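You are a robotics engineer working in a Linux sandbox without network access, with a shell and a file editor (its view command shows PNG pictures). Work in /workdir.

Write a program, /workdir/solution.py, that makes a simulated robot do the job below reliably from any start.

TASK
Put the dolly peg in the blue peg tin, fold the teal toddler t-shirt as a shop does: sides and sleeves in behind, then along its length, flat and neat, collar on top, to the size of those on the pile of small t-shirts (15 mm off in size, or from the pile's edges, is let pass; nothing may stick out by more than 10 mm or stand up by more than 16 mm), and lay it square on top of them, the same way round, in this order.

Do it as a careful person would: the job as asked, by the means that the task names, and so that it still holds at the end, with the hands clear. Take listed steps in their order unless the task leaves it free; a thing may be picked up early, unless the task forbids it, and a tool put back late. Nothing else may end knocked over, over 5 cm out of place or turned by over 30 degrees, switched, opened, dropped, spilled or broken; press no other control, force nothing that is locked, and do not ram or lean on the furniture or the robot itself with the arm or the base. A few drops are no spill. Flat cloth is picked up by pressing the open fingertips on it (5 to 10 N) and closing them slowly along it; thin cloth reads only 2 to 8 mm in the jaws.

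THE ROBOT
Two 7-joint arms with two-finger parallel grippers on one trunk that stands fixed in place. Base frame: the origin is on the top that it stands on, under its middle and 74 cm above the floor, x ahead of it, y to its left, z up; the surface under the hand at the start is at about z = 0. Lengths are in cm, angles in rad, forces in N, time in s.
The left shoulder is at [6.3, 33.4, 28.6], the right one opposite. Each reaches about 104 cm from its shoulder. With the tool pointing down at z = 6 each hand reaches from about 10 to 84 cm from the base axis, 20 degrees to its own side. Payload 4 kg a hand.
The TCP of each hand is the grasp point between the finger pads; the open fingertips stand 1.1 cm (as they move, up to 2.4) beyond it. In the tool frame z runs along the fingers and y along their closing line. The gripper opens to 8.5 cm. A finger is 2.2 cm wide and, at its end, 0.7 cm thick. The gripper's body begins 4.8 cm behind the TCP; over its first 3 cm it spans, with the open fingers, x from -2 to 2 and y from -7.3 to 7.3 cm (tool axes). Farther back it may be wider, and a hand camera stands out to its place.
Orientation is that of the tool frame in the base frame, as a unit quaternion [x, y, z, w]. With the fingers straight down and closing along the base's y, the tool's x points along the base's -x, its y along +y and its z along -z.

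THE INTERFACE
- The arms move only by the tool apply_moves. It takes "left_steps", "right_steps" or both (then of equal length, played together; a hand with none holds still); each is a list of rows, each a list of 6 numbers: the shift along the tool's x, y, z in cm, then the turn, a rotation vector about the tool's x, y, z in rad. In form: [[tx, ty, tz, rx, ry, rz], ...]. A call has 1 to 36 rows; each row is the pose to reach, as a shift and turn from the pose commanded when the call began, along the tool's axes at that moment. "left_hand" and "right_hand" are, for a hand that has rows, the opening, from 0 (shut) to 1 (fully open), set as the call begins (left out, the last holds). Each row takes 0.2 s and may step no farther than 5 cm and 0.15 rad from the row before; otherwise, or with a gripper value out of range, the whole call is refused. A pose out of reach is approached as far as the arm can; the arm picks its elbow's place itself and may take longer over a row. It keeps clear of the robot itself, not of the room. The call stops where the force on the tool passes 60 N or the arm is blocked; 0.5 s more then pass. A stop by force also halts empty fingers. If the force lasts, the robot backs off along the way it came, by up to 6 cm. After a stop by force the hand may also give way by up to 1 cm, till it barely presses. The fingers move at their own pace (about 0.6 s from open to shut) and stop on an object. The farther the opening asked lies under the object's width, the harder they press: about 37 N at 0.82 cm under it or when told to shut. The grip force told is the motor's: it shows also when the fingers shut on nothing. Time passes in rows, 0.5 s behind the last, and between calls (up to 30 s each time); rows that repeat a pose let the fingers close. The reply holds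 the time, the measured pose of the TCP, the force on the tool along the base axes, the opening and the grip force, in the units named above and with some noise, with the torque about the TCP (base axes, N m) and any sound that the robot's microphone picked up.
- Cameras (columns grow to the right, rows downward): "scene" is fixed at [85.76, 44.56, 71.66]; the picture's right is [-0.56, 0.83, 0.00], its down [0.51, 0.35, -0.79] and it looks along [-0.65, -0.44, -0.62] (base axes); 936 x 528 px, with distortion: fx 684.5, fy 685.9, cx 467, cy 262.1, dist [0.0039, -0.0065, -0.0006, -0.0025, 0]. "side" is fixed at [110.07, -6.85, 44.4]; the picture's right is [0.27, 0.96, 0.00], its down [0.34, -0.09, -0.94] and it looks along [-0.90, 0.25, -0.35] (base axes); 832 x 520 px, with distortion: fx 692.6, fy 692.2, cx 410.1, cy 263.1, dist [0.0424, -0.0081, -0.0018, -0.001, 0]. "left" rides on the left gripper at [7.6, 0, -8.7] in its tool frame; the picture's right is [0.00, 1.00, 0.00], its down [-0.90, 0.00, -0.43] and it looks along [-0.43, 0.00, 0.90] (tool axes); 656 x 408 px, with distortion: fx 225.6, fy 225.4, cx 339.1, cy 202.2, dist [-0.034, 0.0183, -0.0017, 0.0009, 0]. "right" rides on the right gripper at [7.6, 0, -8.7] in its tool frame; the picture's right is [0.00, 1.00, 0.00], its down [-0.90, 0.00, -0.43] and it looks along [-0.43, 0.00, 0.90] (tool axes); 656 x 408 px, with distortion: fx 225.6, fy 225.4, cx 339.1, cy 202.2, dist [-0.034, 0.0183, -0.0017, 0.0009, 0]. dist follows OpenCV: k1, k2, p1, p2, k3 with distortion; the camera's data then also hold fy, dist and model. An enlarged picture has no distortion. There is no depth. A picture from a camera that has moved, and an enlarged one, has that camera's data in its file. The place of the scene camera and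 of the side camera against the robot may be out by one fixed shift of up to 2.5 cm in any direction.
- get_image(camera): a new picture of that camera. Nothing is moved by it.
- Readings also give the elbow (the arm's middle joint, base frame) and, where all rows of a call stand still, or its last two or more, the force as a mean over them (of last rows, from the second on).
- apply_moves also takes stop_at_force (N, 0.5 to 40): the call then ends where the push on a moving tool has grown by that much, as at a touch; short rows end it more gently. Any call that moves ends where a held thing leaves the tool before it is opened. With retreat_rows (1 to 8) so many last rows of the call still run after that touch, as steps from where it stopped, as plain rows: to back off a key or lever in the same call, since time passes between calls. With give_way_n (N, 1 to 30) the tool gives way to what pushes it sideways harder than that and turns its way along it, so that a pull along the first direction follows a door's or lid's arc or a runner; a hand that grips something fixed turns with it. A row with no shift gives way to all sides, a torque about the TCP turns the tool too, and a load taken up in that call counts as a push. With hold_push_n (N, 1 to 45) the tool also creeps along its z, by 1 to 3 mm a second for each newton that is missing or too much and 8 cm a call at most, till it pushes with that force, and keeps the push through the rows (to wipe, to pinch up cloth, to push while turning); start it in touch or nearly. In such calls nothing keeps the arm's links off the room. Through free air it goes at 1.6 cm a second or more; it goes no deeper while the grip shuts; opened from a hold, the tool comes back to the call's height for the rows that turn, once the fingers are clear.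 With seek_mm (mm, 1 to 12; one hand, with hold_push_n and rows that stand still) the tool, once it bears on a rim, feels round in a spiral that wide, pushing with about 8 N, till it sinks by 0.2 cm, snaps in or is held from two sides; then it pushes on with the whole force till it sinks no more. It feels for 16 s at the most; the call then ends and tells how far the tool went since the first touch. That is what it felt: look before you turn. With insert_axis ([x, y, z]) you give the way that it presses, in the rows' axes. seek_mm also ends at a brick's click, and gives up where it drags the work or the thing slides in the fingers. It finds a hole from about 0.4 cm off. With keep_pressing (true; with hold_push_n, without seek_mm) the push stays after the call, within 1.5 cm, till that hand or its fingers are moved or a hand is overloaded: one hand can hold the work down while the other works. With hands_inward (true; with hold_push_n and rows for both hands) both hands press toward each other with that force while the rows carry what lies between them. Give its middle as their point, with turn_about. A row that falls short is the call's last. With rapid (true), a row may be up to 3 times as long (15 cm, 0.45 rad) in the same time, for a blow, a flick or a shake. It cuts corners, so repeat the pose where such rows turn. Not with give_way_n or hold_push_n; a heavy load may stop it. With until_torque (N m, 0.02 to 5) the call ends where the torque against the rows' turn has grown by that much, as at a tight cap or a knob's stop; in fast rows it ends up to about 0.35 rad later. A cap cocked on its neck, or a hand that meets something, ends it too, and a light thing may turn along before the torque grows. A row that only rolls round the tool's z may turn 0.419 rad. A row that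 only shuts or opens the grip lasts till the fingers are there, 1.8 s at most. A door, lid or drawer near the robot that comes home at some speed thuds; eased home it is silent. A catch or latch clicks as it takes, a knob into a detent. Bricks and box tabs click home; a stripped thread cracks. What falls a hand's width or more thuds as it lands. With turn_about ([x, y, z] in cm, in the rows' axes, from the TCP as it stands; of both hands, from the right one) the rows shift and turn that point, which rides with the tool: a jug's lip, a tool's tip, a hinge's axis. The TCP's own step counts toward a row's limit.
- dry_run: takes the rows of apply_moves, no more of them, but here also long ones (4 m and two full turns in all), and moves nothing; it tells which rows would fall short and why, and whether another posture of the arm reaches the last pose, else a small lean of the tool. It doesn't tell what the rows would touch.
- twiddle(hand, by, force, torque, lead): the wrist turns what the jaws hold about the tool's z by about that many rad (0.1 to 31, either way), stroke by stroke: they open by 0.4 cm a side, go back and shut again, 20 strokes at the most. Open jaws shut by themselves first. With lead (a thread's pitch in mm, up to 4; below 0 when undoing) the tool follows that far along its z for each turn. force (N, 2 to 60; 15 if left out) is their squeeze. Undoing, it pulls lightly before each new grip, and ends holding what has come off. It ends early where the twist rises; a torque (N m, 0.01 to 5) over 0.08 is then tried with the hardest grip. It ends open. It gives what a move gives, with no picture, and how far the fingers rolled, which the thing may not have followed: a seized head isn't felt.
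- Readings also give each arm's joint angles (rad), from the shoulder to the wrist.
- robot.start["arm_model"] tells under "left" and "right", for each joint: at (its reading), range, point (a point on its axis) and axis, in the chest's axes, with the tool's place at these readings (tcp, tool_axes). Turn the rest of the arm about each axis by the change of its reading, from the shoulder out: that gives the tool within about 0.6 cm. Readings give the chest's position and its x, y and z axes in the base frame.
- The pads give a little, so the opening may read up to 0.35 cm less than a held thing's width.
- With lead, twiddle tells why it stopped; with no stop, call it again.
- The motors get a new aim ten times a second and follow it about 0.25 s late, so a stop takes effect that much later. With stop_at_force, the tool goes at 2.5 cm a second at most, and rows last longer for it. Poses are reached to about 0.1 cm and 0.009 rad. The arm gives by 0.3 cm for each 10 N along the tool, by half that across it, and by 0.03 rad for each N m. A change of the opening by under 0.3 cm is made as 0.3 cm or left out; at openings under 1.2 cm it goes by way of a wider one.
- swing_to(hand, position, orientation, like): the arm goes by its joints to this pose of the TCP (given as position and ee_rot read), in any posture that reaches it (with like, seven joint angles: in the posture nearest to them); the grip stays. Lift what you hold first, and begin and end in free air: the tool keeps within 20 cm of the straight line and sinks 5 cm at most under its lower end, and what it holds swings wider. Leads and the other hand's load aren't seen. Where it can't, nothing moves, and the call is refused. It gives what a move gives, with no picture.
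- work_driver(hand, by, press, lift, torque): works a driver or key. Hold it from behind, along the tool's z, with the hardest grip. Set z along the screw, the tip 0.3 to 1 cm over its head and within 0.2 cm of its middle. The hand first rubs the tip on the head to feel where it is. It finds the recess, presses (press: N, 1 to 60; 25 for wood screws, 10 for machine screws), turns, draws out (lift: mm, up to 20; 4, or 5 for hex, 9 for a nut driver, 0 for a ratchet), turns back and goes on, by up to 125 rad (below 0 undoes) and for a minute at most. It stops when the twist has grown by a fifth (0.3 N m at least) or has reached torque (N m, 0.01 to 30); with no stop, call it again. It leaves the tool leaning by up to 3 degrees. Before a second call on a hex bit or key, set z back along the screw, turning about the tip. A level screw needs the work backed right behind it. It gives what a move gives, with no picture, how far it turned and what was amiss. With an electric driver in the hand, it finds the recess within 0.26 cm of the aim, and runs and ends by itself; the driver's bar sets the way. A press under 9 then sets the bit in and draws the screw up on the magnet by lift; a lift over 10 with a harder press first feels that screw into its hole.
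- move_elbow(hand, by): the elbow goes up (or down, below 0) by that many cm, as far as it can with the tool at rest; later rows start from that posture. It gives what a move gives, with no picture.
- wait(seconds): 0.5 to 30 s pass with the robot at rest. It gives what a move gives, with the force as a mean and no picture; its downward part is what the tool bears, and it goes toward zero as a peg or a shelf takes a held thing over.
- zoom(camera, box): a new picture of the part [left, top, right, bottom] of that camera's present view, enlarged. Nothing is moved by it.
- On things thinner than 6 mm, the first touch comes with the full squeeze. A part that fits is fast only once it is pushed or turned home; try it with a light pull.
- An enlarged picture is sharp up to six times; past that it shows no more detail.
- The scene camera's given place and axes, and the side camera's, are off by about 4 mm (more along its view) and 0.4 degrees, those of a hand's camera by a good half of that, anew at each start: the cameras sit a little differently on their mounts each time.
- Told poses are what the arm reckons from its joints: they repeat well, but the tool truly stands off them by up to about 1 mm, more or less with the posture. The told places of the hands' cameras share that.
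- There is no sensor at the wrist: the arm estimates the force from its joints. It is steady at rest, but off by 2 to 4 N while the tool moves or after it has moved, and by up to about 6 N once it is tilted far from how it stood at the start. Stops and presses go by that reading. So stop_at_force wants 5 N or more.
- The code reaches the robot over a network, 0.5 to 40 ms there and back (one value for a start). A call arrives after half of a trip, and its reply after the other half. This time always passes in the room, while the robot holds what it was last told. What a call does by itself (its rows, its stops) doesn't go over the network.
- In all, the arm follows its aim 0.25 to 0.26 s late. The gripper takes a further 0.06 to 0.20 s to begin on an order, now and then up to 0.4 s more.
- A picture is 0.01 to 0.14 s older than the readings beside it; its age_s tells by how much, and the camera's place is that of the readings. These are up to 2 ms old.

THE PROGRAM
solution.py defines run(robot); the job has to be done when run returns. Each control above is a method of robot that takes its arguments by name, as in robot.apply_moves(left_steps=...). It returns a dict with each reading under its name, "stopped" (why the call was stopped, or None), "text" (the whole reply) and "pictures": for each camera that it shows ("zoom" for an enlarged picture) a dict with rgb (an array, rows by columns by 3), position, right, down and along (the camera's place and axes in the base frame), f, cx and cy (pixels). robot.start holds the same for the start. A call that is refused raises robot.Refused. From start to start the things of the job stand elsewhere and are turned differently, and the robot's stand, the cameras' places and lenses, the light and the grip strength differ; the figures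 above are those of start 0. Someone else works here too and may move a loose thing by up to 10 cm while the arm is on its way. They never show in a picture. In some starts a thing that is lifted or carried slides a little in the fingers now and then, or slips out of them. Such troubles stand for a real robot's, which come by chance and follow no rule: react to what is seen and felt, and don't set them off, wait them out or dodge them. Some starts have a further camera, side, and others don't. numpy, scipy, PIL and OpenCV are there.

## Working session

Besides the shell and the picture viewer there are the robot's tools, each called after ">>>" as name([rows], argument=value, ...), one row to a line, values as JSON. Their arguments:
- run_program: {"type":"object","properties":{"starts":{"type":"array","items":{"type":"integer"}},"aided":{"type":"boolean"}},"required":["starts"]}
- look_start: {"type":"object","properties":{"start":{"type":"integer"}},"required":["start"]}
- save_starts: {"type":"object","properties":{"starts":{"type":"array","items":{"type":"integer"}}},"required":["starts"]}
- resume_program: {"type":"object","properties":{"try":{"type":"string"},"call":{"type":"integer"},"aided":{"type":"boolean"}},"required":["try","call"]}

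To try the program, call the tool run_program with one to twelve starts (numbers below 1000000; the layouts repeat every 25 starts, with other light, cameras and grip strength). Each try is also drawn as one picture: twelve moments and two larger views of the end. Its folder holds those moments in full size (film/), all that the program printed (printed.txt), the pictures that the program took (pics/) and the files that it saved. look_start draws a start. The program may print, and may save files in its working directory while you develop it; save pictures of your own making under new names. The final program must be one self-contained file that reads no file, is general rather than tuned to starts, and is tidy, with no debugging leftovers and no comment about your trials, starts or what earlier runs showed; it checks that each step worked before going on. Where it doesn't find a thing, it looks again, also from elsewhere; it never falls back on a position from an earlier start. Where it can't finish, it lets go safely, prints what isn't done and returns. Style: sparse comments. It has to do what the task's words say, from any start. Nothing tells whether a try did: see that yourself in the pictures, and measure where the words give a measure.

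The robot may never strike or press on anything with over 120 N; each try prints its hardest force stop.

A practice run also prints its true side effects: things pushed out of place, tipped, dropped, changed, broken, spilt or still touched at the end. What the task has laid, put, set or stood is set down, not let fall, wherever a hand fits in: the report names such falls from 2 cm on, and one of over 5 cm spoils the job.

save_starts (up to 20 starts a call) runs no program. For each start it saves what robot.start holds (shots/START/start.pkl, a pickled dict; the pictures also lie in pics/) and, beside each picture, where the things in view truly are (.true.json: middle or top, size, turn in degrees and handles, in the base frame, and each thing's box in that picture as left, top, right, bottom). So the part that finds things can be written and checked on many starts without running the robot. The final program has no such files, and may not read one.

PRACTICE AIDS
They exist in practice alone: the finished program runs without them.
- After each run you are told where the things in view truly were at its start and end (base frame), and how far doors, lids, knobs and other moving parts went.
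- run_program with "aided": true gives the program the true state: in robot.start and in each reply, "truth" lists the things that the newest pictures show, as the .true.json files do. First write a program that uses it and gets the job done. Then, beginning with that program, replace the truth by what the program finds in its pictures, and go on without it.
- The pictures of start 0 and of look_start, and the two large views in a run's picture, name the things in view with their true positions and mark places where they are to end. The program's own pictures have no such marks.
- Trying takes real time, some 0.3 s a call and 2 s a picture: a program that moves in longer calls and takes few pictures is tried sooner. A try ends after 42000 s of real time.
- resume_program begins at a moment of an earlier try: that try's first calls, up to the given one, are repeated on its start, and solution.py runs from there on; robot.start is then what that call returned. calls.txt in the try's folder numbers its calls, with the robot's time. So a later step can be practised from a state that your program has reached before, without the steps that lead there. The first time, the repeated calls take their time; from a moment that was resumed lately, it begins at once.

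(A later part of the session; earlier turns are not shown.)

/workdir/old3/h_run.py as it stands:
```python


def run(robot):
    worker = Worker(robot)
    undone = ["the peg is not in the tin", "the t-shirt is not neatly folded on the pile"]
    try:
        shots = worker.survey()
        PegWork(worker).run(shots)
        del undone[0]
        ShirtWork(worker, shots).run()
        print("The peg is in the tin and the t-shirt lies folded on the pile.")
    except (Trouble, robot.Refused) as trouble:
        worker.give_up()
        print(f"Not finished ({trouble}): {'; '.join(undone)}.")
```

```bash
cd /workdir; cat src/b_see.py src/c_shirt.py
```

```text
class Grid:
    """A patch of the level plane as seen from above: rows run along -x, columns along -y."""

    def __init__(self, centre, half, scale):
        self.scale = scale
        self.corner = xy(centre) + half
        self.shape = tuple(np.broadcast_to(np.round(2 * np.asarray(half) * scale).astype(int), 2))

    def places(self, cells):
        return self.corner - (np.asarray(cells) + 0.5) / self.scale

    def cells(self, places):
        return (self.corner - np.asarray(places)) * self.scale - 0.5

    def all_places(self):
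        return self.places(np.moveaxis(np.indices(self.shape), 0, -1))

    def sample(self, field, places, outside):
        cells = np.moveaxis(self.cells(places), -1, 0)
        return ndimage.map_coordinates(field, cells, order=1, cval=outside, output=float)

    def disc(self, radius):
        n = 2 * max(1, round(radius * self.scale)) + 1
        return cv2.getStructuringElement(cv2.MORPH_ELLIPSE, (n, n))

    def opened(self, mask, radius):
        return cv2.morphologyEx(mask.astype(np.uint8), cv2.MORPH_OPEN, self.disc(radius)) > 0

    def closed(self, mask, radius):
        return cv2.morphologyEx(mask.astype(np.uint8), cv2.MORPH_CLOSE, self.disc(radius)) > 0

    def grown(self, mask, radius):
        return cv2.dilate(mask.astype(np.uint8), self.disc(radius)) > 0

    def depth(self, mask):
        """Distance to the mask's edge, above zero inside it."""
        inside, outside = (cv2.distanceTransform(m.astype(np.uint8), cv2.DIST_L2, 0) for m in (mask, ~mask))
        return np.clip(np.where(mask, inside - 0.5, 0.5 - outside) / self.scale, -200, 200)

    def blobs(self, mask, least):
        labels, n = ndimage.label(mask)
        sizes = np.bincount(labels.ravel(), minlength=n + 1)[1:] / self.scale ** 2
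        return [ndimage.binary_fill_holes(labels == i + 1) for i in np.argsort(-sizes) if sizes[i] >= least]

    def area(self, mask):
        return mask.sum() / self.scale ** 2

    def outline(self, mask):
        found = cv2.findContours(mask.astype(np.uint8), cv2.RETR_EXTERNAL, cv2.CHAIN_APPROX_NONE)[0]
        return self.places(max(found, key=len)[:, 0, ::-1])

    def middle(self, mask):
        return self.places(ndimage.center_of_mass(mask))

    def box(self, mask):
        """The least rectangle round the mask: its frame, headed along its length, and its width and length."""
        centre, size, angle = cv2.minAreaRect(self.outline(mask).astype(np.float32))
        angle = math.radians(angle + (90 if size[1] > size[0] else 0))
        return Frame(np.array(centre), angle), np.sort(size) + 1 / self.scale

    def hull(self, mask):
        return self.filled(cv2.convexHull(self.outline(mask).astype(np.float32))[:, 0])

    def filled(self, polygon):
        mask = np.zeros(self.shape, np.uint8)
        return cv2.fillPoly(mask, [np.round(self.cells(polygon)[:, ::-1] * 16).astype(np.int32)], 1, shift=4) > 0


def tints(rgb):
    """Green against red, and blue against green."""
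    f = np.log(rgb.astype(np.float32) + 2)
    return f[..., 1] - f[..., 0], f[..., 2] - f[..., 1]


class View:
    """A picture laid onto a grid at height z; its tints are told against the table's."""

    def __init__(self, picture, grid, z, table):
        self.grid = grid
        self.table_is = table  # DEV
        places = grid.all_places()
        uv = np.nan_to_num(project(picture, np.dstack([places, np.full(grid.shape, z)])), nan=-9).astype(np.float32)
        h, w = picture["rgb"].shape[:2]
        self.seen = (uv[..., 0] > 1) & (uv[..., 0] < w - 2) & (uv[..., 1] > 1) & (uv[..., 1] < h - 2)
        self.rgb = cv2.remap(np.asarray(picture["rgb"], np.float32), uv[..., 0], uv[..., 1], cv2.INTER_LINEAR)
        soft = cv2.GaussianBlur(self.rgb, (0, 0), 1.0)
        u, v = tints(soft)
        self.u, self.v, self.light = u - table[0], v - table[1], soft[..., 1] / table[2]
        self.clipped = soft[..., 0] > 247

    def table(self):
        return self.seen & (self.u > -0.075) & ((self.u < 0.1) | self.clipped & (self.u < 0.25)) & (np.abs(self.v) < 0.17)

    def coloured(self):
        """Neither the table's colour nor the grey of the robot, nor a blend of the two."""
        return self.seen & (self.light > 0.25) & ((self.u < -0.11) | (np.abs(self.v - 1.55 * self.u) > 0.33))

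    def teal(self):
        return self.seen & (self.u > 0.34) & (self.v > 0.45 * self.u) & (self.v < 1.05 * self.u) & (self.light > 0.15)

    def printed(self):
        """White or yellow, as the print on the shirt's front."""
        return self.seen & (self.light > 0.9) & (self.u > -0.05) & (self.u < 0.4) & ((self.u > 0.12) | (self.v < -0.15))

    def blue(self):
        return self.seen & (self.u > 0.25) & (self.v > 0.57) & (self.v > 1.2 * self.u)

    def red(self):
        return self.seen & (self.u < -0.2) & (self.v > 0.2)


def table_colour(picture):
    """The commonest wood colour of the top ahead of the robot, and how much of it is washed out."""
    rgb = View(picture, Grid((32, 0), np.array([22, 30]), 2), 0, (0, 0, 1)).rgb.reshape(-1, 3)
    u, v = tints(rgb)
    wood = (rgb[:, 1] > 40) & (u < 0.02) & (u > -0.45) & (v < -0.1)
    if wood.sum() < 200:
        return (-0.25, -0.43, 130.0), 1.0
    return (np.median(u[wood]), np.median(v[wood]), np.median(rgb[wood, 1])), float(np.mean(rgb[:, 1] > 245))


TABLE = Grid((35, 0), np.array([45, 70]), 2)
Thing = namedtuple("Thing", "frame size")


def rectangle(size):
    return np.array([[-1, 1], [1, 1], [1, -1], [-1, -1]]) * np.asarray(size) / 2


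def patches(grid, mask, least):
    return grid.blobs(grid.closed(grid.opened(mask, 0.2), 0.4), least)


def find_tin(view, on_top):
    for mask in patches(view.grid, view.blue(), 40):
        frame, size = view.grid.box(mask)
        if 5 < size[0] < 14 and 11 < size[1] < 22 and on_top(frame.centre):
            return Thing(frame, size)
    return None


def find_pile(view, on_top):
    """The top shirt of the pile, headed toward its collar, where the shoulders leave the corners bare."""
    for mask in patches(view.grid, view.red(), 150):
        frame, size = view.grid.box(mask)
        if 15 < size[0] and size[1] < 24 and view.grid.area(mask) > 0.8 * size.prod() and on_top(frame.centre):
            bare = norm(view.grid.outline(mask)[:, None] - frame.place(rectangle(size))).min(0)
            quarter = int(np.argmax(np.minimum(bare, np.roll(bare, -1)) + [0.2, 0, 0.2, 0]))
            return Thing(Frame(frame.centre, frame.angle - quarter * math.pi / 2), size[::-1] if quarter % 2 else size)
    return None


def peg_kernels(scale, angle):
    """A peg's quarters as filters: light wood, a dark slot, and a shadow round it."""
    size = 12 * scale + 1
    across, length = np.moveaxis(Frame(0, angle).local(Grid((0, 0), size / scale / 2, 3 * scale).all_places()), -1, 0)
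    beyond = np.maximum(np.abs(across) - 0.7, np.abs(length) - 4.5)
    shade = np.select([beyond > 0, (np.abs(across) < 0.17) & (length < 1)], [-0.5, -1.0], 1.0)
    for a, b in itertools.product((1, -1), repeat=2):
        part = (beyond < 0.7) & (a * across > 0) & (b * length > 0)
        kernel = np.where(part, shade - shade[part].mean(), 0).astype(np.float32)
        yield cv2.resize(kernel * 18 / np.abs(kernel).sum(), (size, size), interpolation=cv2.INTER_AREA)


def find_peg(view, within):
    """The likeliest place of the peg, and its contrast."""
    grid, angles = view.grid, np.arange(48) * math.pi / 24
    light, wood = np.log(view.rgb[..., 1] + 2), view.table().astype(np.float32)
    share, ground = (cv2.GaussianBlur(f, (0, 0), 2 * grid.scale) for f in (wood, wood * light))
    light = np.clip(light - ground / (share + 1e-3), -0.7, 0.4)
    quarters = np.array([[cv2.filter2D(light, -1, k) for k in peg_kernels(grid.scale, a)] for a in angles])
    hidden = grid.opened(~view.seen | (view.light < 0.3), 0.5)
    scores = (2 * quarters.min(1) + quarters.mean(1)) / 3 * (within & (share > 0.7) & (grid.depth(hidden) < -2.5))
    best = np.unravel_index(scores.argmax(), scores.shape)
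    return Frame(grid.places(best[1:]), angles[best[0]]), scores[best]


def find_shirt(view):
    """The teal patch, with its print."""
    grid = view.grid
    for teal in patches(grid, view.teal(), 60):
        return patches(grid, teal | grid.hull(teal) & view.printed(), 0)[0]
    return None


def relief(pictures, grid, levels):
    """The height at which the weave matches best between the pictures, at each place; nan where that is unclear."""
    def weave(picture, z):
        light = np.log(View(picture, grid, z, (0, 0, 1)).rgb[..., 1] + 2)
        fine = cv2.GaussianBlur(light, (0, 0), 0.8) - cv2.GaussianBlur(light, (0, 0), 0.33 * grid.scale)
        return fine / np.sqrt(cv2.GaussianBlur(fine ** 2, (0, 0), 0.3 * grid.scale) + 1e-5)

    match = np.array([np.mean([cv2.GaussianBlur(a * b, (0, 0), 0.5 * grid.scale)
                               for a, b in itertools.combinations([weave(p, z) for p in pictures], 2)], 0) for z in levels])
    heights = levels[match.argmax(0)]
    smooth = np.abs(heights - ndimage.median_filter(heights, int(1.5 * grid.scale))) < 0.4
    return np.where(smooth & (match.max(0) > 0.3), heights, np.nan)


class Room:
    """What is known of the top: where it ends, what stands on it, and how much room there is at each place."""

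    LOW, TALL = 4.3, 16.0

    def __init__(self, posts):
        self.to_posts = np.min([norm(TABLE.all_places() - p) for p in posts], 0) - 5.5
        self.inside = self.to_tin = self.to_pile = self.to_low = self.to_others = np.full(TABLE.shape, 99.0)
        self.tin = self.pile = None

    def learn(self, views):
        shirt = np.any([mask for mask in map(find_shirt, views) if mask is not None] + [self.inside > 999], 0)
        taken = np.any([TABLE.opened(v.coloured(), 0.5) for v in views], 0) & ~TABLE.grown(shirt, 1.5)
        bare = TABLE.closed(np.any([v.table() for v in views], 0) & ~taken | shirt, 0.5)
        parts = TABLE.blobs(TABLE.opened(bare, 1.5), 500)
        if not parts:
            raise Trouble("the table top is not made out")
        top = TABLE.hull(parts[0])
        self.inside = TABLE.depth(top)
        for view in views:
            self.follow(view)
        self.to_others = -TABLE.depth(TABLE.opened(top & ~bare & (self.to_posts > 8) & (self.to_low > 4), 1.0))

    def on_top(self, p):
        return TABLE.sample(self.inside, [p], -99)[0] > -2

    def follow(self, view, least=3.0):
        """Keeps track of the tin and the pile, if they are seen to have moved by at least that much."""
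        def newer(old, new):
            return new if new and (not old or norm(new.frame.centre - old.frame.centre) >= least) else old

        self.tin, self.pile = newer(self.tin, find_tin(view, self.on_top)), newer(self.pile, find_pile(view, self.on_top))
        self.to_tin, self.to_pile = (-TABLE.depth(TABLE.filled(thing.frame.place(rectangle(thing.size + 0.6)))) if thing
                                     else np.full(TABLE.shape, 99.0) for thing in (self.tin, self.pile))
        self.to_low = np.minimum(self.to_tin, self.to_pile)

    def hazard(self):
        """How bad each place is for cloth to lie on."""
        kinds = ((self.inside, 9, 0.1), (self.to_posts, 5, 0.1), (self.to_pile, 3, 0.03), (self.to_tin, 3, 0.08),
                 (self.to_others - 2, 9, 0.1), (TABLE.all_places()[..., 0], 9, 0.03))
        return sum(weight * np.clip(1.5 - distance, 0, most) ** 2 for distance, most, weight in kinds)

    def footing(self, points):
        """How bad it is to plan a pinch at these points, given that the cloth may come to lie a little off."""
        clear = np.min([self.inside + 1, self.to_tin, np.maximum(self.to_pile, 1.5 - self.to_pile), self.to_others], 0)
        return TABLE.sample(np.clip(5.5 - clear, 0, 6) ** 2 + 3 * (self.to_pile < 0), points, 40).sum(-1)

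    def ground(self, places):
        """The height of cloth that is draped over the low things."""
        return np.clip(self.LOW - 0.4 - 1.2 * TABLE.sample(self.to_low, places, 99), 0, self.LOW - 0.4)

    def stood_on(self, keys):
        """The keys of a move, raised where its pinch is on the pile or its fingers pass over the low things."""
        on_pile = TABLE.sample(self.to_pile, keys[1][..., :2], 99) < 0.5
        rises = [on_pile * (self.LOW - 0.2)] * 2
        rises += [(TABLE.sample(self.to_low, q[..., :2], 99) < 3) * np.maximum(0, self.LOW + 0.9 - q[..., 2]) for q in keys[2:]]
        return [q + pose((0, 0), rise, 0) for q, rise in zip(keys, rises)]

    def headroom(self, points):
        low, others = (TABLE.sample(field, points[..., :2], 99) for field in (self.to_low, self.to_others))
        z = points[..., 2]
        return np.min([z + 0.5, np.maximum(z - self.LOW, low - 1), np.maximum(z - self.TALL, others)], 0)


HEM, CUFF = np.array([14.5, -18.5]), np.array([22.4, 10.0])
HEM_OUT, CUFF_OUT = unit([1.0, -1.0]), unit([1.0, 0.2])
HALF = np.array([HEM, (14.3, 3.8), (18.0, 3.0), CUFF, (12.3, 15.8), (5.9, 18.6), (4.8, 19.8), (2.5, 18.7), (0, 18.4)])
PATTERN = np.vstack([HALF, HALF[-2::-1] * [-1, 1]])
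SHEET = Grid((0, 0), 60, 4)
PATTERN_DEPTH = SHEET.depth(SHEET.filled(PATTERN)) - 0.1
Tip = namedtuple("Tip", "point out merit")
Block = namedtuple("Block", "frame size ragged")


def dense(polygon, step):
    return np.vstack([np.linspace(a, b, int(norm(b - a) / step) + 1, endpoint=False)
                      for a, b in zip(polygon, np.roll(polygon, -1, 0))])


class Crease(namedtuple("Crease", "angle offset")):
    """A line across the pattern; what lies beyond it is turned over."""

    def beyond(self, p):
        return dot(p, along(self.angle)) - self.offset

    def mirrored(self, p):
        return p - 2 * self.beyond(p)[..., None] * along(self.angle)

    def folded(self, p):
        return np.where(self.beyond(p)[..., None] > 0, self.mirrored(p), p)

    def depth(self, p):
        layers = SHEET.sample(PATTERN_DEPTH, [p, self.mirrored(p)], -30)
        return np.minimum(-self.beyond(p), layers.max(0))


NO_CREASE = Crease(0.0, 50.0)


class Lie(namedtuple("Lie", "frame crease misfit")):
    """How the shirt lies, if it is flat but for one crease."""

    def place(self, p):
        return self.frame.place(self.crease.folded(p))

    def under(self, place):
        """The points of the pattern that lie at a place, one for each layer."""
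        p = self.frame.local(place)
        layers = np.array([p, self.crease.mirrored(p)])
        depths = SHEET.sample(PATTERN_DEPTH, layers, -30)
        return layers[depths >= min(-1.5, depths.max())]

    def covered(self, p):
        """How deep the pattern's point p lies inside the other layer."""
        return SHEET.sample(PATTERN_DEPTH, [self.crease.mirrored(p)], -30)[0]


class Catalogue:
    """The pattern's outlines under all single creases, to be matched at any turn."""

    RADII, TURNS = np.arange(4, 28, 1.5), np.arange(72) * math.pi / 36

    def __init__(self):
        self.polar = self.RADII[:, None, None] * along(self.TURNS)
        cells = Grid((0, 0), 30, 1).all_places()
        self.creases = [Crease(a, d) for a in self.TURNS[::2] for d in np.arange(0, 24, 2.0)]
        self.middles = [cells[c.depth(cells) > 0].mean(0) for c in self.creases]
        self.shapes = np.array([self.signature(c.depth(m + self.polar)) for c, m in zip(self.creases, self.middles)])

    def signature(self, depth):
        return np.clip(depth, -2, 2) * np.sqrt(self.RADII)[:, None]

    def guesses(self, cloth, count):
        seen = self.signature(cloth.depth(Frame(cloth.middle, 0.0).place(self.polar)))
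        overlap = np.fft.irfft((np.fft.rfft(seen) * np.fft.rfft(self.shapes).conj()).sum(1))
        cost = (self.shapes ** 2).sum((1, 2)) - 2 * overlap.max(1)
        for i in np.argsort(cost)[:count]:
            angle = self.TURNS[overlap[i].argmax()]
            yield np.r_[cloth.middle - Frame(0, angle).way(self.middles[i]), angle, self.creases[i]]


class Cloth:
    """The shirt as seen from above."""

    def __init__(self, view, mask):
        self.view = view  # DEV
        self.grid, self.mask, self.places = view.grid, mask, view.grid.all_places()
        self.area, self.middle = self.grid.area(mask), self.grid.middle(mask)
        self.edge, self.field = self.grid.outline(mask), self.grid.depth(mask)
        self.shade = ndimage.gaussian_gradient_magnitude(np.log(view.rgb[..., 1] + 2), 0.15 * self.grid.scale) * self.grid.scale
        self.red = self.grid.opened(view.red(), 0.4)
        self.print_area = self.grid.area(self.grid.opened(view.printed() & (self.field > 0.5), 0.25))

    def depth(self, p):
        return self.grid.sample(self.field, p, -20)

    def extreme(self, way, near, within):
        """The point of the outline that lies farthest along way, near a place."""
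        gaps = norm(self.edge - near)
        edge = self.edge[gaps <= max(within, gaps.min())]
        reach = edge @ way
        return edge[reach > reach.max() - 0.15].mean(0)

    def rim(self, near, inward):
        """Where the cloth begins, going inward past a place."""
        line = near + np.linspace(-3, 4, 71)[:, None] * inward
        inside = self.depth(line) > 0
        return line[inside.argmax()] if inside.any() else near

    def tip(self, way, near, within):
        """A corner of the outline. A sharp one with no other edges near it is likely a single layer."""
        point = self.extreme(way, near, within)
        gaps = norm(self.places - point)
        out = unit(point - self.places[self.mask & (gaps < 3.5)].mean(0))
        inner = self.shade[(self.field > 0.55) & (gaps < 4)]
        rough = np.percentile(inner, 90) if len(inner) else 1.0
        return Tip(point, out, -10 * max(self.mask[gaps < 3].mean(), 0.24) - 3 * rough)

    def tips(self):
        disc = self.grid.disc(3.0).astype(np.float32)
        share = self.grid.sample(cv2.filter2D(self.mask.astype(np.float32), -1, disc / disc.sum()), self.edge, 1)
        found = []
        for p in self.edge[np.argsort(share)[:np.count_nonzero(share < 0.42)]]:
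            if all(norm(p - tip.point) > 4 for tip in found):
                found.append(self.tip(unit(p - self.places[self.mask & (norm(self.places - p) < 3.5)].mean(0)), p, 1.5))
        return found

    def lie(self, catalogue):
        edge, rim = self.edge[::6], dense(PATTERN, 1.5)

        def misses(x):
            frame, crease = Frame(x[:2], x[2]), Crease(*x[3:])
            return np.r_[crease.depth(frame.local(edge)), np.minimum(self.depth(frame.place(crease.folded(rim))), 0)]

        fits = [optimize.least_squares(misses, x, loss="cauchy", f_scale=0.5, x_scale=[1, 1, 0.05, 0.05, 1], max_nfev=30)
                for x in catalogue.guesses(self, 14)]
        best = min(fits, key=lambda fit: fit.cost)
        x = best.x
        crease = Crease(*x[3:]) if Crease(*x[3:]).beyond(PATTERN).max() > 2.5 else NO_CREASE
        return Lie(Frame(x[:2], x[2]), crease, np.minimum(np.abs(best.fun), 3).sum() / len(edge))

    def block(self, angle):
        """The folded shirt as a rectangle headed about that way, and how far anything sticks out of it."""
        for _ in range(3):
            frame = Frame(self.middle, angle)
            x, y = frame.local(self.edge).T
            band = (y > y.min() + 2) & (y < y.max() - 4.5)
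            sides = [band & (k * x > 0) for k in (-1, 1)]
            if min(side.sum() for side in sides) < 20:
                return Block(frame, np.zeros(2), 99.0)
            angle -= np.mean([np.polyfit(y[side], x[side], 1)[0] for side in sides])
        low = np.array([np.median(x[sides[0]]), np.median(y[(y < 0) & (np.abs(x) < 0.7 * x.max())])])
        high = np.array([np.median(x[sides[1]]), y.max()])
        ragged = max(low[0] - x.min(), x.max() - high[0], low[1] - y.min())
        return Block(Frame(frame.place((low + high) / 2), frame.angle), high - low, ragged)
```

```bash
cd /workdir; cat src/d_plan.py src/e_work.py
```

```text
Hold = namedtuple("Hold", "points yaws")
Route = namedtuple("Route", "poses hands index cost")
PRESS_Z, DRAG, ARCH = 0.05, 5.0, 0.55
LAY_PITCH, FOLD_PITCH = 0.25, 0.7


def path(keys):
    """Keys of poses [..., hold, 6] as paths [..., hold, key, 6]."""
    return np.stack(np.broadcast_arrays(*keys), -2)


def pinching(hold):
    return [pose(hold.points, z, hold.yaws) for z in (8, PRESS_Z)]


def leaving(keys):
    """The keys, and one more that draws the fingers out along themselves."""
    back = -4.5 * pointing(keys[-1])
    return keys + [keys[-1] + pose(back, back[..., 2], 0)]


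def lifting(hold, starts, way, depth):
    """Keys that lift the cloth till it hangs free and bring the held points over the starts."""
    middles = [p.mean(-2, keepdims=True) for p in (hold.points, starts)]
    before, after = hold.points - middles[0], starts - middles[1]
    if starts.shape[-2] == 2:
        turn = wrap(heading(after) - heading(before))[..., :1]
    else:
        turn = wrap(heading(way) - hold.yaws)
    keys, top = pinching(hold), depth + 7
    for t, spread, z in ((0, 0.3, 0.4 * top), (0, 1, top - 3), (0.25, 1, top), (0.5, 1, top), (0.75, 1, top), (1, 1, top - 5)):
        reach = norm(before) + (norm(after) - norm(before)) * spread
        place = middles[0] + (middles[1] - middles[0]) * t + along(heading(before) + turn * t) * reach[..., None]
        keys.append(pose(place, z, hold.yaws + turn * t))
    return keys


def laying(hold, ends, way, depth, pitch=0.0):
    """Keys that lift the cloth and lay it down along way, drawing it straight, with the fingers trailing by pitch."""
    keys = lifting(hold, ends - way * (depth + DRAG + 2), way, depth)
    yaws, lean = keys[-1][..., 3], -way * pitch
    low = pose(ends - way * 4, 3.3, yaws, lean)
    return keys + [keys[-1] + (low - keys[-1]) * t for t in (0.25, 0.5, 0.7, 0.85, 1)] + [pose(ends, 0.9, yaws, lean)]


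def folding(keys, ends, end_z):
    """The keys, and more that take the held points over in an arch to the ends."""
    start = keys[-1]
    shift = ends - start[..., :2]
    end = pose(ends, end_z, start[..., 3], -unit(shift) * FOLD_PITCH)
    rise = pose((0, 0), 0.8 + ARCH * norm(shift) / 2, 0)
    return keys + [start + (end - start) * (1 - math.cos(a)) / 2 + rise * math.sin(a) for a in np.arange(1, 7) * math.pi / 6]


def stacking(hold, ends, way, depth, floor):
    """Keys that lift a packet by one end and lay it down along way on a floor."""
    keys = lifting(hold, ends - way * (depth + DRAG), way, depth + floor - 3)
    end, bulge = pose(ends, floor + 1.5, keys[-1][..., 3]), pose(way * 2, 2, 0)
    return keys + [keys[-1] + (end - keys[-1]) * t + bulge * math.sin(t * math.pi) for t in (0.25, 0.5, 0.75, 1)]


def gaps(balls, radii, others, other_radii):
    """How far each ball is from the nearest of the others."""
    squares = sum((balls[..., None, k] - others[..., None, :, k]) ** 2 for k in range(3))
    return (np.sqrt(squares) - other_radii).min(-1) - radii


class Planner:
    """Finds routes that keep the arms in reach and clear of everything. A route's poses run by key and hand."""

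    BODY = np.array([(0, 0, 3)] + [(-0.7 - 0.37 * (z - 10), 0, z) for z in range(10, 71, 6)], np.float32)
    BODY_RADII = np.array([7.0] + [5.3] * 11, np.float32)
    HOME = np.array([36.0, 0.0])
    # The ways to bend a pair of poses: any at all, or each hand's yaw and its lean with and across that, and a shift of both.
    ANY_BEND = np.eye(12).reshape(12, 2, 6) * (5, 5, 5, 0.3, 0.3, 0.3)
    CLOTH_BEND = np.concatenate([ANY_BEND[[3, 4, 5, 9, 10, 11]], ANY_BEND[:2] + ANY_BEND[6:8]])
    PINCH_STIFFNESS = (3.0, 0.6, 12.0) * 2 + (1e5,) * 2
    LAY_STIFFNESS = (0.5, 0.15, 0.15) * 2 + (1e5,) * 2
    HANG_STIFFNESS = (0.1, 0.03, 0.03) * 2 + (1e5,) * 2
    CARRY_STIFFNESS = (0.05, 0.02, 0.02) * 2 + (0.05,) * 2

    def __init__(self, arms, room):
        self.arms, self.room, self.chance = [arms[s] for s in SIDES], room, np.random.default_rng(0)
        self.tried = []  # DEV
        parks = [np.array([46.0, 51.0 * SIGN[s]]) for s in SIDES]
        self.parked = np.array([pose(p, 26, arm.inward(p)) for p, arm in zip(parks, self.arms)])

    def spare(self, poses):
        """How far the pairs of poses keep from each of their limits; the first is that the arms don't cross."""
        radii, hand = Arm.RADII, Arm.HAND_BALLS
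        balls = [np.asfortranarray(arm.balls(poses[:, i]), np.float32) for i, arm in enumerate(self.arms)]
        between, middle = poses[:, 0, :2] - poses[:, 1, :2], poses[..., :2].mean(1)
        ahead = unit(sum(unit(middle - arm.base) for arm in self.arms) + (0.3, 0))
        spare = [3 * (dot(between, left_of(ahead)) + 0.4 * norm(between))[:, None]]
        for i, (arm, own) in enumerate(zip(self.arms, balls)):
            q = poses[:, i]
            spare += [gaps(own[:, 5:], radii[5:], balls[1 - i], radii) - 1,
                      gaps(own[:, 7:], radii[7:], self.BODY, self.BODY_RADII) - 1.5,
                      gaps(own[:, hand], radii[hand], own[:, :6], radii[:6]) - 3.5,
                      self.room.headroom(own[:, hand]) - radii[hand],
                      np.c_[2 * arm.joints(q)[2] - 1, (2.8 - np.abs(arm.twist(q))) * 20, (1.3 - norm(q[:, 4:])) * 20]]
        return np.concatenate(spare, 1, dtype=np.float32)

    def faults(self, poses):
        """By how much the pairs of poses miss their limits, rounded off where they just meet them."""
        flat = poses.reshape(-1, 2, 6)
        spare = np.concatenate([self.spare(np.asfortranarray(flat[i:i + 1000])) for i in range(0, len(flat), 1000)])
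        return np.ascontiguousarray((np.sqrt(spare ** 2 + 0.2) - spare) / 2).reshape(poses.shape[:-2] + (-1,))

    def bend(self, poses, ways, stiffness, free=1.0, rough=False):
        """The routes [route, key, hand, 6] bent to meet their limits, their costs, and their worst faults."""
        ahead, count = along(poses[..., 3]), len(ways)
        nudges, u = 0.01 * np.eye(count + 1, count, -1)[:, None, None], np.zeros(poses.shape[:2] + (count,))

        def bent(u):
            d = np.tensordot(u, ways, 1) * free
            return poses + np.concatenate([d[..., :4], d[..., 4:5] * ahead + d[..., 5:] * left_of(ahead)], -1)

        rounds, smooth = (4, 0.0) if rough else (14, 0.15)
        for _ in range(rounds):
            faults = self.faults(bent(u + nudges))
            slopes = np.moveaxis(faults[1:] - faults[0], 0, -2) * 100
            kinks = -np.diff(u, 2, axis=1, prepend=u[:, :1], append=u[:, -1:])
            pull = slopes @ faults[0, ..., None] + (stiffness * u + smooth * kinks)[..., None]
            step = np.linalg.solve(slopes @ slopes.swapaxes(-1, -2) + np.eye(count) * (stiffness + 0.5)[..., None], pull)[..., 0]
            u -= step / np.maximum(1, norm(step) / 1.5)[..., None]
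        poses = bent(u)
        faults = self.faults(poses)
        if not rough:
            faults = np.concatenate([faults, self.faults((poses[:, 1:] + poses[:, :-1]) / 2) / 2], 1)
        costs = (faults ** 2).sum((1, 2)) + (stiffness * u ** 2).sum((1, 2)) + smooth * (np.diff(u, axis=1) ** 2).sum((1, 2))
        return poses, costs, faults.max((1, 2))

    def choices(self, paths):
        """Each way to give the paths [path, hold, key, 6] to the hands, and those hands; a hand without one is parked."""
        count, found = paths.shape[1], []
        for hands, flips in itertools.product(itertools.permutations(range(2), count), itertools.product((0, math.pi), repeat=count)):
            poses = np.tile(self.parked, (len(paths), paths.shape[2], 1, 1))
            for q, hand, flip in zip(paths.swapaxes(0, 1), hands, flips):
                twist = self.arms[hand].twist(q) - flip
                turns = np.round((twist.max(-1) + twist.min(-1)) / (4 * math.pi))[..., None]
                poses[..., hand, :] = q + pose((0, 0), 0, flip + 2 * math.pi * turns)
            found.append((poses, hands))
        return map(np.array, zip(*found))

    def attempts(self, keys, picks, rough):
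        """Bends the likeliest choices for each path through the keys. Results run by pick, then by path."""
        kept = np.arange(len(keys))[1::2] if rough else np.arange(len(keys))
        paths = path(keys)[..., kept, :]
        poses, hands = self.choices(paths.reshape((-1,) + paths.shape[-3:]))
        faults = self.faults(poses)
        order = np.argsort((faults.max(-1) + 2 * faults[..., 0]).sum(-1), 0)[:picks]
        poses, hands = np.concatenate(poses[order, np.arange(order.shape[1])]), hands[order.ravel()]
        free = (hands[..., None] == np.arange(2)).any(1)[:, None, :, None]
        z = np.where(free, poses[..., 2:3], 99).min(2)
        kinds = [kept[:, None] == 1, z < 6, z > np.maximum(20, z.max(1, keepdims=True) - 4)]
        stiffness = np.select(kinds, [self.PINCH_STIFFNESS, self.LAY_STIFFNESS, self.CARRY_STIFFNESS], self.HANG_STIFFNESS)
        count = 8 if z.max() > 20 else 6
        return hands, *self.bend(poses, self.CLOTH_BEND[:count], stiffness[..., :count], free, rough)

    def strain(self, keys):
        """A quick guess at the cost of each path through the keys, of which the second is the pinch."""
        _, _, costs, worst = self.attempts(keys, 2, True)
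        return (costs + 8 * np.maximum(0, worst - 0.4)).reshape((2,) + path(keys).shape[:-3]).min(0)

    def routes(self, keys, costs=0.0):
        """Safe routes along any of the paths through the keys, the cheapest first."""
        costs = np.broadcast_to(costs, path(keys).shape[:-3]).ravel()
        hands, poses, bends, worst = self.attempts(keys, 3 if len(costs) > 6 else 8, False)
        index = np.arange(len(hands)) % len(costs)
        costs = costs[index] + bends
        self.tried += [(self.faults(q), q) for q in poses[np.argsort(worst)[:3]]]  # DEV
        return [Route(poses[i], tuple(hands[i].tolist()), index[i], costs[i]) for i in np.argsort(costs) if worst[i] < 1]

    def rigid_routes(self, keys, costs):
        """Like routes, for a load that allows no bending."""
        paths = path(keys)
        poses, hands = self.choices(paths.reshape((-1,) + paths.shape[-3:]))
        faults = self.faults(poses)
        costs = np.broadcast_to(costs, paths.shape[:-3]).ravel() + (faults ** 2).sum((2, 3))
        safe = np.argwhere(faults.max((2, 3)) < 0.8)
        return sorted((Route(poses[c, i], tuple(hands[c].tolist()), i, costs[c, i]) for c, i in safe), key=lambda route: route.cost)

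    def flights(self, start, goal):
        """Safe routes through the air that go round each arm's own base, with the hands well apart."""
        paces = np.array([(1, 1), (0.5, 2.5), (2.5, 0.5)])[:, None]
        t = ((1 - np.cos(np.linspace(0, math.pi, 17)[1:-1, None])) / 2) ** paces
        bases = np.array([arm.base for arm in self.arms])
        out, back = start[:, :2] - bases, goal[:, :2] - bases
        poses = start + (goal - start) * t[..., None]
        radius = norm(out) + (norm(back) - norm(out)) * t
        places = bases + along(heading(out) + (heading(back) - heading(out)) * t) * radius[..., None]
        between = places - places[..., ::-1, :]
        poses[..., :2] = places + unit(between) * np.maximum(0, 12 - norm(between) / 2)[..., None]
        poses[..., 2] = np.maximum(poses[..., 2], 12)
        poses, costs, worst = self.bend(poses, self.ANY_BEND, np.full(t.shape[:2] + (12,), 0.07))
        return [np.concatenate([poses[i], [goal]]) for i in np.argsort(costs + (0, 1, 1)) if worst[i] < 1]

    def placements(self, outlines, judge):
        """The best frames for a piece of work, and their costs: for what its weighted outlines lie on, and as judged."""
        lattice = Grid((0, 0), 60, 0.3).all_places().reshape(-1, 2)
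        parts = [np.vstack([dense(o, 2.5), lattice[SHEET.sample(SHEET.filled(o), lattice, 0) > 0.5]]) for o, _ in outlines]
        points, hazard = np.vstack(parts), self.room.hazard()
        weights = np.concatenate([np.full(len(part), weight) for part, (_, weight) in zip(parts, outlines)])

        def frames(spots):
            return Frame(spots[:, None, :2], spots[:, 2:])

        def ground(spots):
            places = frames(spots).place(points)
            return TABLE.sample(hazard, places, 10) @ weights + (norm(np.average(places, 1, weights) - self.HOME) / 12) ** 2

        centres, spots = Grid(self.HOME, np.array([36, 54]), 1 / 4).all_places().reshape(-1, 2), []
        for angle in np.arange(24) * math.pi / 12:
            turned = np.c_[centres + self.chance.uniform(-2, 2, 2), np.full(len(centres), angle)]
            spots.append(turned[np.argsort(ground(turned))[:12]])
        spots = np.vstack(spots)
        costs = ground(spots) + judge(frames(spots))
        for parents, spread in ((20, 2.0), (10, 1.2), (5, 0.7)):
            near = np.repeat(spots[np.argsort(costs)[:parents]], 60 // parents, 0)
            near += self.chance.normal(0, spread, near.shape) * (1, 1, 0.06)
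            spots, costs = np.vstack([spots, near]), np.r_[costs, ground(near) + judge(frames(near))]
        best = []
        for i in np.argsort(costs):
            if len(best) < 12 and all(norm((spots[i] - spots[j]) * (1, 1, 20)) > 0.5 * len(best) for j in best):
                best.append(i)
        return frames(spots[best]), costs[best]


Shot = namedtuple("Shot", "camera picture")
STATIONS = np.array([(38.0, 26.0), (38.0, -26.0), (46.0, 0.0)])
JAWS, PAT_JAWS, LEAN_RISE = 3.0, 4.0, 0.55


def by_side(poses, hands=(0, 1)):
    return {SIDES[i]: poses[:, i] for i in hands}


class Worker:
    """Looks about, and takes the hands where they are wanted."""

    def __init__(self, robot):
        self.bot = Bot(robot)
        self.room = Room([np.zeros(2)] + [arm.base for arm in self.bot.arm.values()])
        self.planner = Planner(self.bot.arm, self.room)
        self.colours, self.eyes = {}, SIDES

    def view(self, shot, grid, z):
        return View(shot.picture, grid, z, self.colours[shot.camera])

    def closeup(self, shot, centre, radius, z, draped=False):
        picture, grid = self.bot.zoom(shot.camera, shot.picture, centre, radius), Grid(centre, radius + 1, 8)
        return self.view(Shot(shot.camera, picture), grid, z + draped * self.room.ground(grid.all_places()))

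    def survey(self):
        """Finds which hand cameras see well, and maps the top with them."""
        self.swing([self.bot.arm[s].eye_pose(over) for s, over in zip(SIDES, STATIONS)])
        shots, washed = [Shot(s, self.bot.picture(s)) for s in SIDES], {}
        for s, picture in shots:
            self.colours[s], washed[s] = table_colour(picture)
        self.eyes = [s for s in SIDES if washed[s] <= max(0.3, min(washed.values()))]
        shots = [shot if shot.camera in self.eyes else self.look(over) for shot, over in zip(shots, STATIONS)]
        shots.append(self.look(STATIONS[2]))
        self.room.learn([self.view(shot, TABLE, 1.5) for shot in shots[::-1]])
        return shots[::-1]

    def look(self, over, distance=58):
        """A picture from above a place, or from as near to that as a camera gets."""
        eyes = sorted(self.eyes, key=lambda s: abs(norm(over - self.bot.arm[s].base) - 44))
        for aside, s in itertools.product((0, 6, 12, 20), eyes):
            goal = self.planner.parked.copy()
            goal[SIDES.index(s)] = self.bot.arm[s].eye_pose(over + aside * unit(STATIONS[2] - over), distance)
            if self.planner.faults(goal).max() < 2 and self.fly(goal, {s: OPEN}):
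                return Shot(s, self.bot.picture(s))
        raise Trouble("no camera can be brought over the work")

    def locate(self, name, finder):
        """The tin or the pile, measured from straight above, and the view of it."""
        places = [thing.frame.centre for thing in [getattr(self.room, name)] if thing] + list(STATIONS)
        for _ in range(6):
            if not places:
                break
            over = places.pop(0)
            shot = self.look(over, 48)
            rough = finder(self.view(shot, TABLE, 3.2), self.room.on_top)
            if rough and norm(rough.frame.centre - over) > 7:
                places.insert(0, rough.frame.centre)
            elif rough:
                view = self.closeup(shot, rough.frame.centre, 17, 3.2)
                if thing := finder(view, self.room.on_top):
                    self.room.follow(view, 0)
                    return thing, view
        raise Trouble(f"the {name} is not found")

    def swing(self, goal):
        waiting = dict(zip(SIDES, goal))
        for s in SIDES * 2:
            if s in waiting and self.bot.swing(s, waiting[s]):
                del waiting[s]
        return not waiting

    def hop(self, goal, grip):
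        self.bot.resync()
        flights = map(by_side, self.planner.flights(np.array([self.bot.cmd[s] for s in SIDES]), goal))
        paths = next(filter(self.bot.can, flights), None)
        return paths is not None and self.bot.go(paths, grip=grip)

    def fly(self, goal, grip=None):
        """Takes both hands through the air, by way of their parking places if need be."""
        return self.hop(goal, grip) or self.swing(self.planner.parked) and self.hop(goal, grip)

    def approach(self, routes, opening):
        """Brings the hands over the start of the first route that the arms can follow."""
        for n, route in enumerate(routes):
            if sum(other.hands == route.hands for other in routes[:n]) > 4:
                continue
            for s, park in zip(SIDES, self.planner.parked):
                if self.bot.contorted(s) and self.bot.cmd[s][2] > 15:
                    self.bot.swing(s, park)
            paths = by_side(route.poses[1:], route.hands)
            if self.fly(route.poses[0], dict.fromkeys(paths, opening)) and self.bot.can(paths):
                return route
        return None

    def pinch(self, poses, opening):
        """Presses the fingertips on the cloth and closes them. A hand that misses tries again, wider and firmer."""
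        empty = list(poses)
        for wider, deeper in ((0, 0), (1.2, 0.15)):
            if not self.bot.go({s: [raised(poses[s], 2)] for s in empty}, grip=dict.fromkeys(empty, opening + wider)):
                return False
            self.bot.go({s: [raised(poses[s], LEAN_RISE * norm(poses[s][4:]) - deeper)] for s in empty}, step=0.8)
            self.bot.grip(dict.fromkeys(empty, 0))
            log('        widths', [self.bot.width(s) for s in poses], [self.bot.last[s + '_ft_force'][2] for s in poses])  # DEV
            empty = [s for s in poses if not self.holding([s])]
            if not empty:
                break
        return not empty

    def holding(self, sides):
        return all(0.1 < self.bot.width(s) < 2 for s in sides)

    def carry(self, paths):
        """Follows the paths with the cloth. After a slip, what is still held is laid down all the same."""
        if self.bot.go(paths):
            return self.holding(paths)
        key = np.sum([norm(p[:, :3] - self.bot.cmd[s][:3]) for s, p in paths.items()], 0).argmin()
        if not self.bot.go({s: p[key:] for s, p in paths.items()}):
            self.lower(paths)
        return False

    def lower(self, sides):
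        drop = min(self.bot.cmd[s][2] for s in sides) - 6
        if drop > 0:
            self.bot.go({s: [raised(self.bot.cmd[s], -drop)] for s in sides}, stop_at_force=15)

    def let_go(self, sides, opening=3.0, away=None):
        self.bot.grip(dict.fromkeys(sides, opening))
        self.bot.go({s: [away[s] if away else raised(self.bot.cmd[s], 9)] for s in sides}, step=3)

    def handle(self, routes, opening):
        """Takes the cloth along one of the routes. Gives that route, or None, and whether the cloth came along."""
        route = self.approach(routes, opening)
        if not route:
            return None, False
        paths = by_side(route.poses, route.hands)
        done = self.pinch({s: p[1] for s, p in paths.items()}, opening) and self.carry({s: p[2:-1] for s, p in paths.items()})
        self.let_go(paths, away=done and {s: p[-1] for s, p in paths.items()})
        return route, done

    def pat(self, places, way, floor):
        """Presses the cloth down at each place with two fingertips that are spread along way."""
        keys = [pose([p], floor + z, heading(left_of(way))) for p in places for z in (5.5, 0.9, 5.5)]
        route = self.approach(self.planner.routes(keys), PAT_JAWS)
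        if route:
            (side, poses), = by_side(route.poses, route.hands).items()
            poses[1::3, 2] += norm(poses[1::3, 4:])
            if not self.bot.go({side: np.repeat(poses, np.tile([1, 2, 1], len(places)), 0)[1:]}, step=3):
                self.let_go([side])
        return route is not None

    def heights(self, centre, radius, levels):
        """A height map from three pictures taken a little apart."""
        side, picture = self.look(centre, 46)
        pictures, home = [self.bot.zoom(side, picture, centre, radius + 3)], self.bot.cmd[side]
        for turn in (-1.0, 1.0):
            back = along(self.bot.arm[side].inward(centre) + turn) * 8
            if not any(self.bot.can({side: [q]}) and self.bot.go({side: [q]}) for q in (home + pose(k * back, 0, 0) for k in (1, -1))):
                raise Trouble("the height of the t-shirt cannot be measured")
            pictures.append(self.bot.zoom(side, self.bot.picture(side), centre, radius + 3))
        grid = Grid(centre, radius, 10)
        return grid, relief(pictures, grid, levels)

    def give_up(self):
        """Sets down whatever is held, and draws the hands back."""
        for s in SIDES:
            if self.bot.width(s) < 2:
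                self.lower([s])
            if self.bot.cmd[s][2] < 10:
                self.let_go([s])
        self.swing(self.planner.parked)
```

```bash
cd /workdir; cat src/f_peg.py src/h_run.py src/z_dbg.py
```

```text
class PegWork:
    """Puts the peg in the tin."""

    SURE, HOVER, GRASP_Z = 0.24, 13.0, 0.3

    def __init__(self, worker):
        self.worker, self.bot, self.room = worker, worker.bot, worker.room

    def run(self, shots):
        for _ in range(5):
            self.worker.locate("tin", find_tin)
            peg = self.seek(shots)
            if peg and self.move(peg) and self.in_tin():
                return
            shots = self.worker.survey()
            if self.in_tin():
                return
        raise Trouble("the peg could not be put in the tin")

    def seek(self, shots):
        """Tries the likeliest places in the wide views from close by."""
        grid = Grid((40, 0), np.array([36, 58]), 4)
        places = grid.all_places()
        within = TABLE.sample(np.minimum(self.room.inside, self.room.to_low), places, -9) > 0.5
        views = [self.worker.view(shot, grid, 1.0) for shot in shots]
        for _ in range(4):
            guess = max((find_peg(view, within) for view in views), key=lambda found: found[1])[0].centre
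            peg, contrast = find_peg(self.worker.closeup(self.worker.look(guess, 45), guess, 15, 1.0), True)
            if contrast > self.SURE:
                return peg
            within &= norm(places - guess) > 8
        return None

    def routes(self, peg):
        """From a place along the peg to the tin, with the peg along the tin's length."""
        tin, paths, costs = self.room.tin.frame, [], []
        for offset, half in itertools.product((0.5, -1.5, 2.5), (0, math.pi)):
            start, yaw = peg.place([0, offset]), peg.angle + wrap(tin.angle + half - peg.angle)
            end = tin.centre + along(yaw) * offset
            keys = [pose(start, z, peg.angle) for z in (self.HOVER, self.GRASP_Z, self.HOVER)]
            keys += [pose((start + end) / 2, 18, (peg.angle + yaw) / 2), pose(end, 18, yaw), pose(end, 5, yaw)]
            paths.append(keys)
            costs.append(0.3 * abs(offset) + 0.3 * abs(yaw - peg.angle) + max(0, 4.5 - TABLE.sample(self.room.to_low, [start], 99)[0]))
        routes = self.worker.planner.routes(list(np.swapaxes(paths, 0, 1)[:, :, None]), costs)
        return sorted(routes, key=lambda route: route.cost + 3 * (SIDES[route.hands[0]] not in self.worker.eyes))

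    def sight(self, side, centre, z):
        return self.worker.view(Shot(side, self.bot.picture(side)), Grid(centre, 18, 8), z)

    def move(self, peg):
        for _ in range(4):
            route = self.worker.approach(self.routes(peg), 3.4)
            if not route:
                return False
            (side, poses), = by_side(route.poses, route.hands).items()
            if side not in self.worker.eyes:
                break
            before, (peg, contrast) = peg, find_peg(self.sight(side, peg.centre, 1.0), True)
            if contrast < self.SURE:
                return False
            poses[:3, :2] += peg.centre - before.centre
            if norm(peg.centre - before.centre) < 1.2 and abs(wrap(peg.angle - before.angle)) < 0.2:
                break
        if self.bot.go({side: [raised(poses[1], 5)]}):
            self.bot.go({side: [raised(poses[1], norm(poses[1, 4:]))]}, step=1.5)
            self.bot.grip({side: 0.9})
        carried = self.held(side) and self.bot.go({side: poses[2:5]}) and self.held(side)
        if carried:
            self.set_down(side, poses[5])
        else:
            self.worker.lower([side])
        self.worker.let_go([side], 2.6)
        return carried

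    def held(self, side):
        return 1.0 < self.bot.width(side) < 2

    def set_down(self, side, target):
        """Follows the tin if it has been moved, and lowers the peg till it touches the floor."""
        for _ in range(3):
            old = self.room.tin.frame
            self.room.follow(self.sight(side, old.centre, 3.3), 1.5)
            new = self.room.tin.frame
            if new is old:
                break
            target = pose(target[:2] + new.centre - old.centre, 5, target[3] + wrap(2 * (new.angle - old.angle)) / 2, target[4:])
            self.bot.go({side: [raised(target, 13)]})
        if self.bot.go({side: [target, raised(target, -2.5)]}, step=2.5):
            self.bot.go({side: [raised(target, -4.8)]}, step=0.5, stop_at_force=6)

    def in_tin(self):
        tin, view = self.worker.locate("tin", find_tin)
        inner = view.grid.filled(tin.frame.place(rectangle(tin.size - 1.5)))
        return view.grid.area(view.grid.opened(inner & (view.v < 0.25) & (view.light > 0.4), 0.15)) > 4


class TinWork:
    """Sets the tin aside if it stands where the shirt is to be spread, and puts it back."""

    GRIP_Z, CLEARANCE, ELBOW_ROOM = 1.9, 0.7, 33.0

    def __init__(self, peg):
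        self.peg, self.worker, self.bot, self.room = peg, peg.worker, peg.bot, peg.room
        self.home, self.size = self.room.tin
        self.outline, self.aside = dense(rectangle(self.size), 2.5), False

    def set_aside(self):
        def crowding(frames):
            near = self.ELBOW_ROOM - norm(frames.place(self.outline) - middle)
            return np.mean(np.maximum(0, near) ** 2 + 0.4 * np.maximum(0, near + 14), -1)

        room, places = self.room, TABLE.all_places()
        roomy = np.min([room.inside + 2, room.to_posts - 2, room.to_pile + 2, room.to_others], 0) - 0.3 * norm(places - Planner.HOME)
        middle = places.reshape(-1, 2)[roomy.argmax()]
        log('        tin crowding', fm(middle), fm(crowding(room.tin.frame))) if not self.aside else 0  # DEV
        if self.aside or crowding(room.tin.frame) < 60:
            return False
        self.aside = True
        self.bring(self.worker.planner.chance.uniform((0, -65, -1.2), (72, 65, 1.2), (40000, 3)), crowding, 1.8)
        return True

    def put_back(self):
        def miss(frames):
            return 10 * np.mean(norm(frames.place(self.outline) - self.home.place(self.outline)) ** 2, -1)

        if self.aside:
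            spots = self.worker.planner.chance.normal((*self.home.centre, 0), (1, 1, 0.1), (200, 3))
            if miss(self.bring(spots, miss, -1.0)) > 120:
                raise Trouble("the tin could not be put back")
            self.aside = False

    def bring(self, spots, judge, margin):
        """Takes the tin to the best of the spots (x, y, turn from home) while that is worth it; gives where it then is."""
        for tries_left in range(4, -1, -1):
            if not self.peg.in_tin():
                self.peg.run(self.worker.survey())
            centre, angle = self.room.tin.frame
            start = Frame(centre, self.home.angle + wrap(2 * (angle - self.home.angle)) / 2)
            routes = self.routes(start, spots, judge, margin) if tries_left and judge(start) > 15 else []
            log('        tin', fm(judge(start)), len(routes), routes and (routes[0].hands, fm(routes[0].cost), fm(routes[0].poses[-1, routes[0].hands[0]], 2), fm(routes[0].poses[2:, routes[0].hands[0], 2].max())))  # DEV
            if not routes or judge(start) < routes[0].cost + 10:
                return start
            self.move(routes)

    def surroundings(self):
        """The room without the tin, and with the shirt as one of its low things."""
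        room, shirt = copy.copy(self.room), find_shirt(self.worker.view(self.worker.look(STATIONS[2]), TABLE, 3.0))
        room.to_low = room.to_pile
        if shirt is not None:
            room.to_low = np.minimum(room.to_pile, -TABLE.depth(shirt))
            room.LOW = 9.5 if (room.to_pile[shirt] < -4).any() else 6.3
        return room

    def routes(self, start, spots, judge, margin):
        """Straight to a spot, held by the middle of a wall, and barely lifted unless something lies in the way."""
        def least(field):
            return TABLE.sample(field, frames.place(self.outline), -9).min(-1)

        room, t = self.surroundings(), np.linspace(0, 1, 9)[:, None, None]
        frames = Frame(spots[:, None, :2], self.home.angle + spots[:, 2:])
        free = least(np.min([room.inside, room.to_posts - 1, room.to_low - 1, room.to_others - 2], 0)) > margin
        goals = Frame(frames.centre[free], frames.angle[free])
        frames = Frame(start.centre + (goals.centre - start.centre) * t[..., None], start.angle + (goals.angle - start.angle) * t)
        lifts = self.CLEARANCE + room.LOW * ndimage.maximum_filter1d(least(room.to_low) < 0.7, 3, 0)
        unsafe = (least(np.minimum(room.to_posts, room.to_others)) < 0.7) | (least(room.inside) < -3)
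        costs = judge(goals) + 0.1 * norm(goals.centre - start.centre)[:, 0] + 10 * lifts.max(0) + 1000 * unsafe.any(0)
        best = np.argsort(costs + self.worker.planner.chance.uniform(0, 30, len(costs)))[:200]
        frames, lifts, costs = Frame(frames.centre[:, best], frames.angle[:, best]), lifts[:, best], costs[best]
        walls, leans = np.array(list(itertools.product(range(4), (0, 0.3, -0.3, 0.55, -0.55)))).T
        yaws = frames.angle + walls * math.pi / 2
        points = frames.place(along(walls * math.pi / 2) * (self.size / 2 - 0.2))
        held = pose(points, self.GRIP_Z + LEAN_RISE * np.abs(leans), yaws, along(yaws) * leans[:, None])[..., None, :]
        keys = [raised(held[0], 10), held[0], *(held + pose((0, 0), lifts[..., None, None], 0)), raised(held[-1], self.CLEARANCE)]
        routes = Planner(self.bot.arm, room).rigid_routes(keys, costs[:, None] + 10 * leans ** 2 + walls % 2) if len(best) else []
        return [route for route in routes if route.cost < 1000]

    def move(self, routes):
        route = self.worker.approach(routes[:200], 4.0)
        if route:
            (side, poses), = by_side(route.poses, route.hands).items()
            if self.bot.go({side: [raised(poses[1], 3)]}) and self.bot.go({side: [poses[1]]}, step=0.8, stop_at_force=12):
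                self.bot.grip({side: 0})
                show(self.bot, 'tin gripped')  # DEV
                if self.bot.width(side) < 2 and self.bot.go({side: poses[2:]}, step=3):
                    self.bot.go({side: [raised(poses[-1], -self.CLEARANCE - 0.2)]}, step=0.4, stop_at_force=8)
                show(self.bot, f"tin down {tru(self.bot).get('blue peg tin')}")  # DEV
            self.worker.let_go([side], 2.4)


def run(robot):
    worker, tin = Worker(robot), None
    undone = ["the peg is not in the tin", "the t-shirt is not neatly folded on the pile"]
    try:
        shots = worker.survey()
        peg = PegWork(worker)
        peg.run(shots)
        del undone[0]
        tin = TinWork(peg)
        ShirtWork(worker, tin, shots).run()
        print("The peg is in the tin and the t-shirt lies folded on the pile.")
    except (Trouble, robot.Refused) as trouble:
        worker.give_up()
        if tin:
            with contextlib.suppress(Trouble, robot.Refused):
                tin.put_back()
            undone += ["the tin is not back in its place"] * tin.aside
        print(f"Not finished ({trouble}): {'; '.join(undone)}.")
import time,os,re,pickle
T0=time.time()
def dev_model():
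    return pickle.load(open('/workdir/shots/0/start.pkl','rb'))
def log(*a):
    with open('log.txt','a') as f: print(*a,file=f)
def startno():
    m=re.search(r'start(\d+)',os.getcwd()); return int(m.group(1)) if m else -1
def tru(b):
    return {t['name']:t for t in b.last.get('truth') or []}
def tee(b):
    return tru(b).get('teal toddler t-shirt')
def show(b,tag):
    L=b.last; t=tee(b)
    s=f"[{time.time()-T0:5.0f}r {L['time']:5.1f}s] {tag} {'STOP ' if L['stopped'] else ''}"
    for h in SIDES:
        s+=f" | {h[0]} {[round(v,1) for v in L[h+'_position']]} w{L[h+'_width']} g{L[h+'_gripper_force']} F{L[h+'_ft_force']}"
    if t: s+=f"\n        tee {t['own_corners']} neck {t['neck']} top {t['top_z']} open {t['lies_open']}".replace(', ',',')
    extra=[l for l in L['text'].split('\n') if not re.match(r'(time|left_|right_|chest|left joints|right joints)',l)]
    extra=[l[:200] for l in extra if 'as much as was asked' not in l]
    if extra: s+='\n        '+' / '.join(extra)
    log(s)
def snap(b,*cams):
    for c in cams or ('scene','side'):
        try: b.picture(c)
        except b.robot.Refused: pass
def keep(name,obj):
    pickle.dump(obj,open(name+'.pkl','wb'))
```

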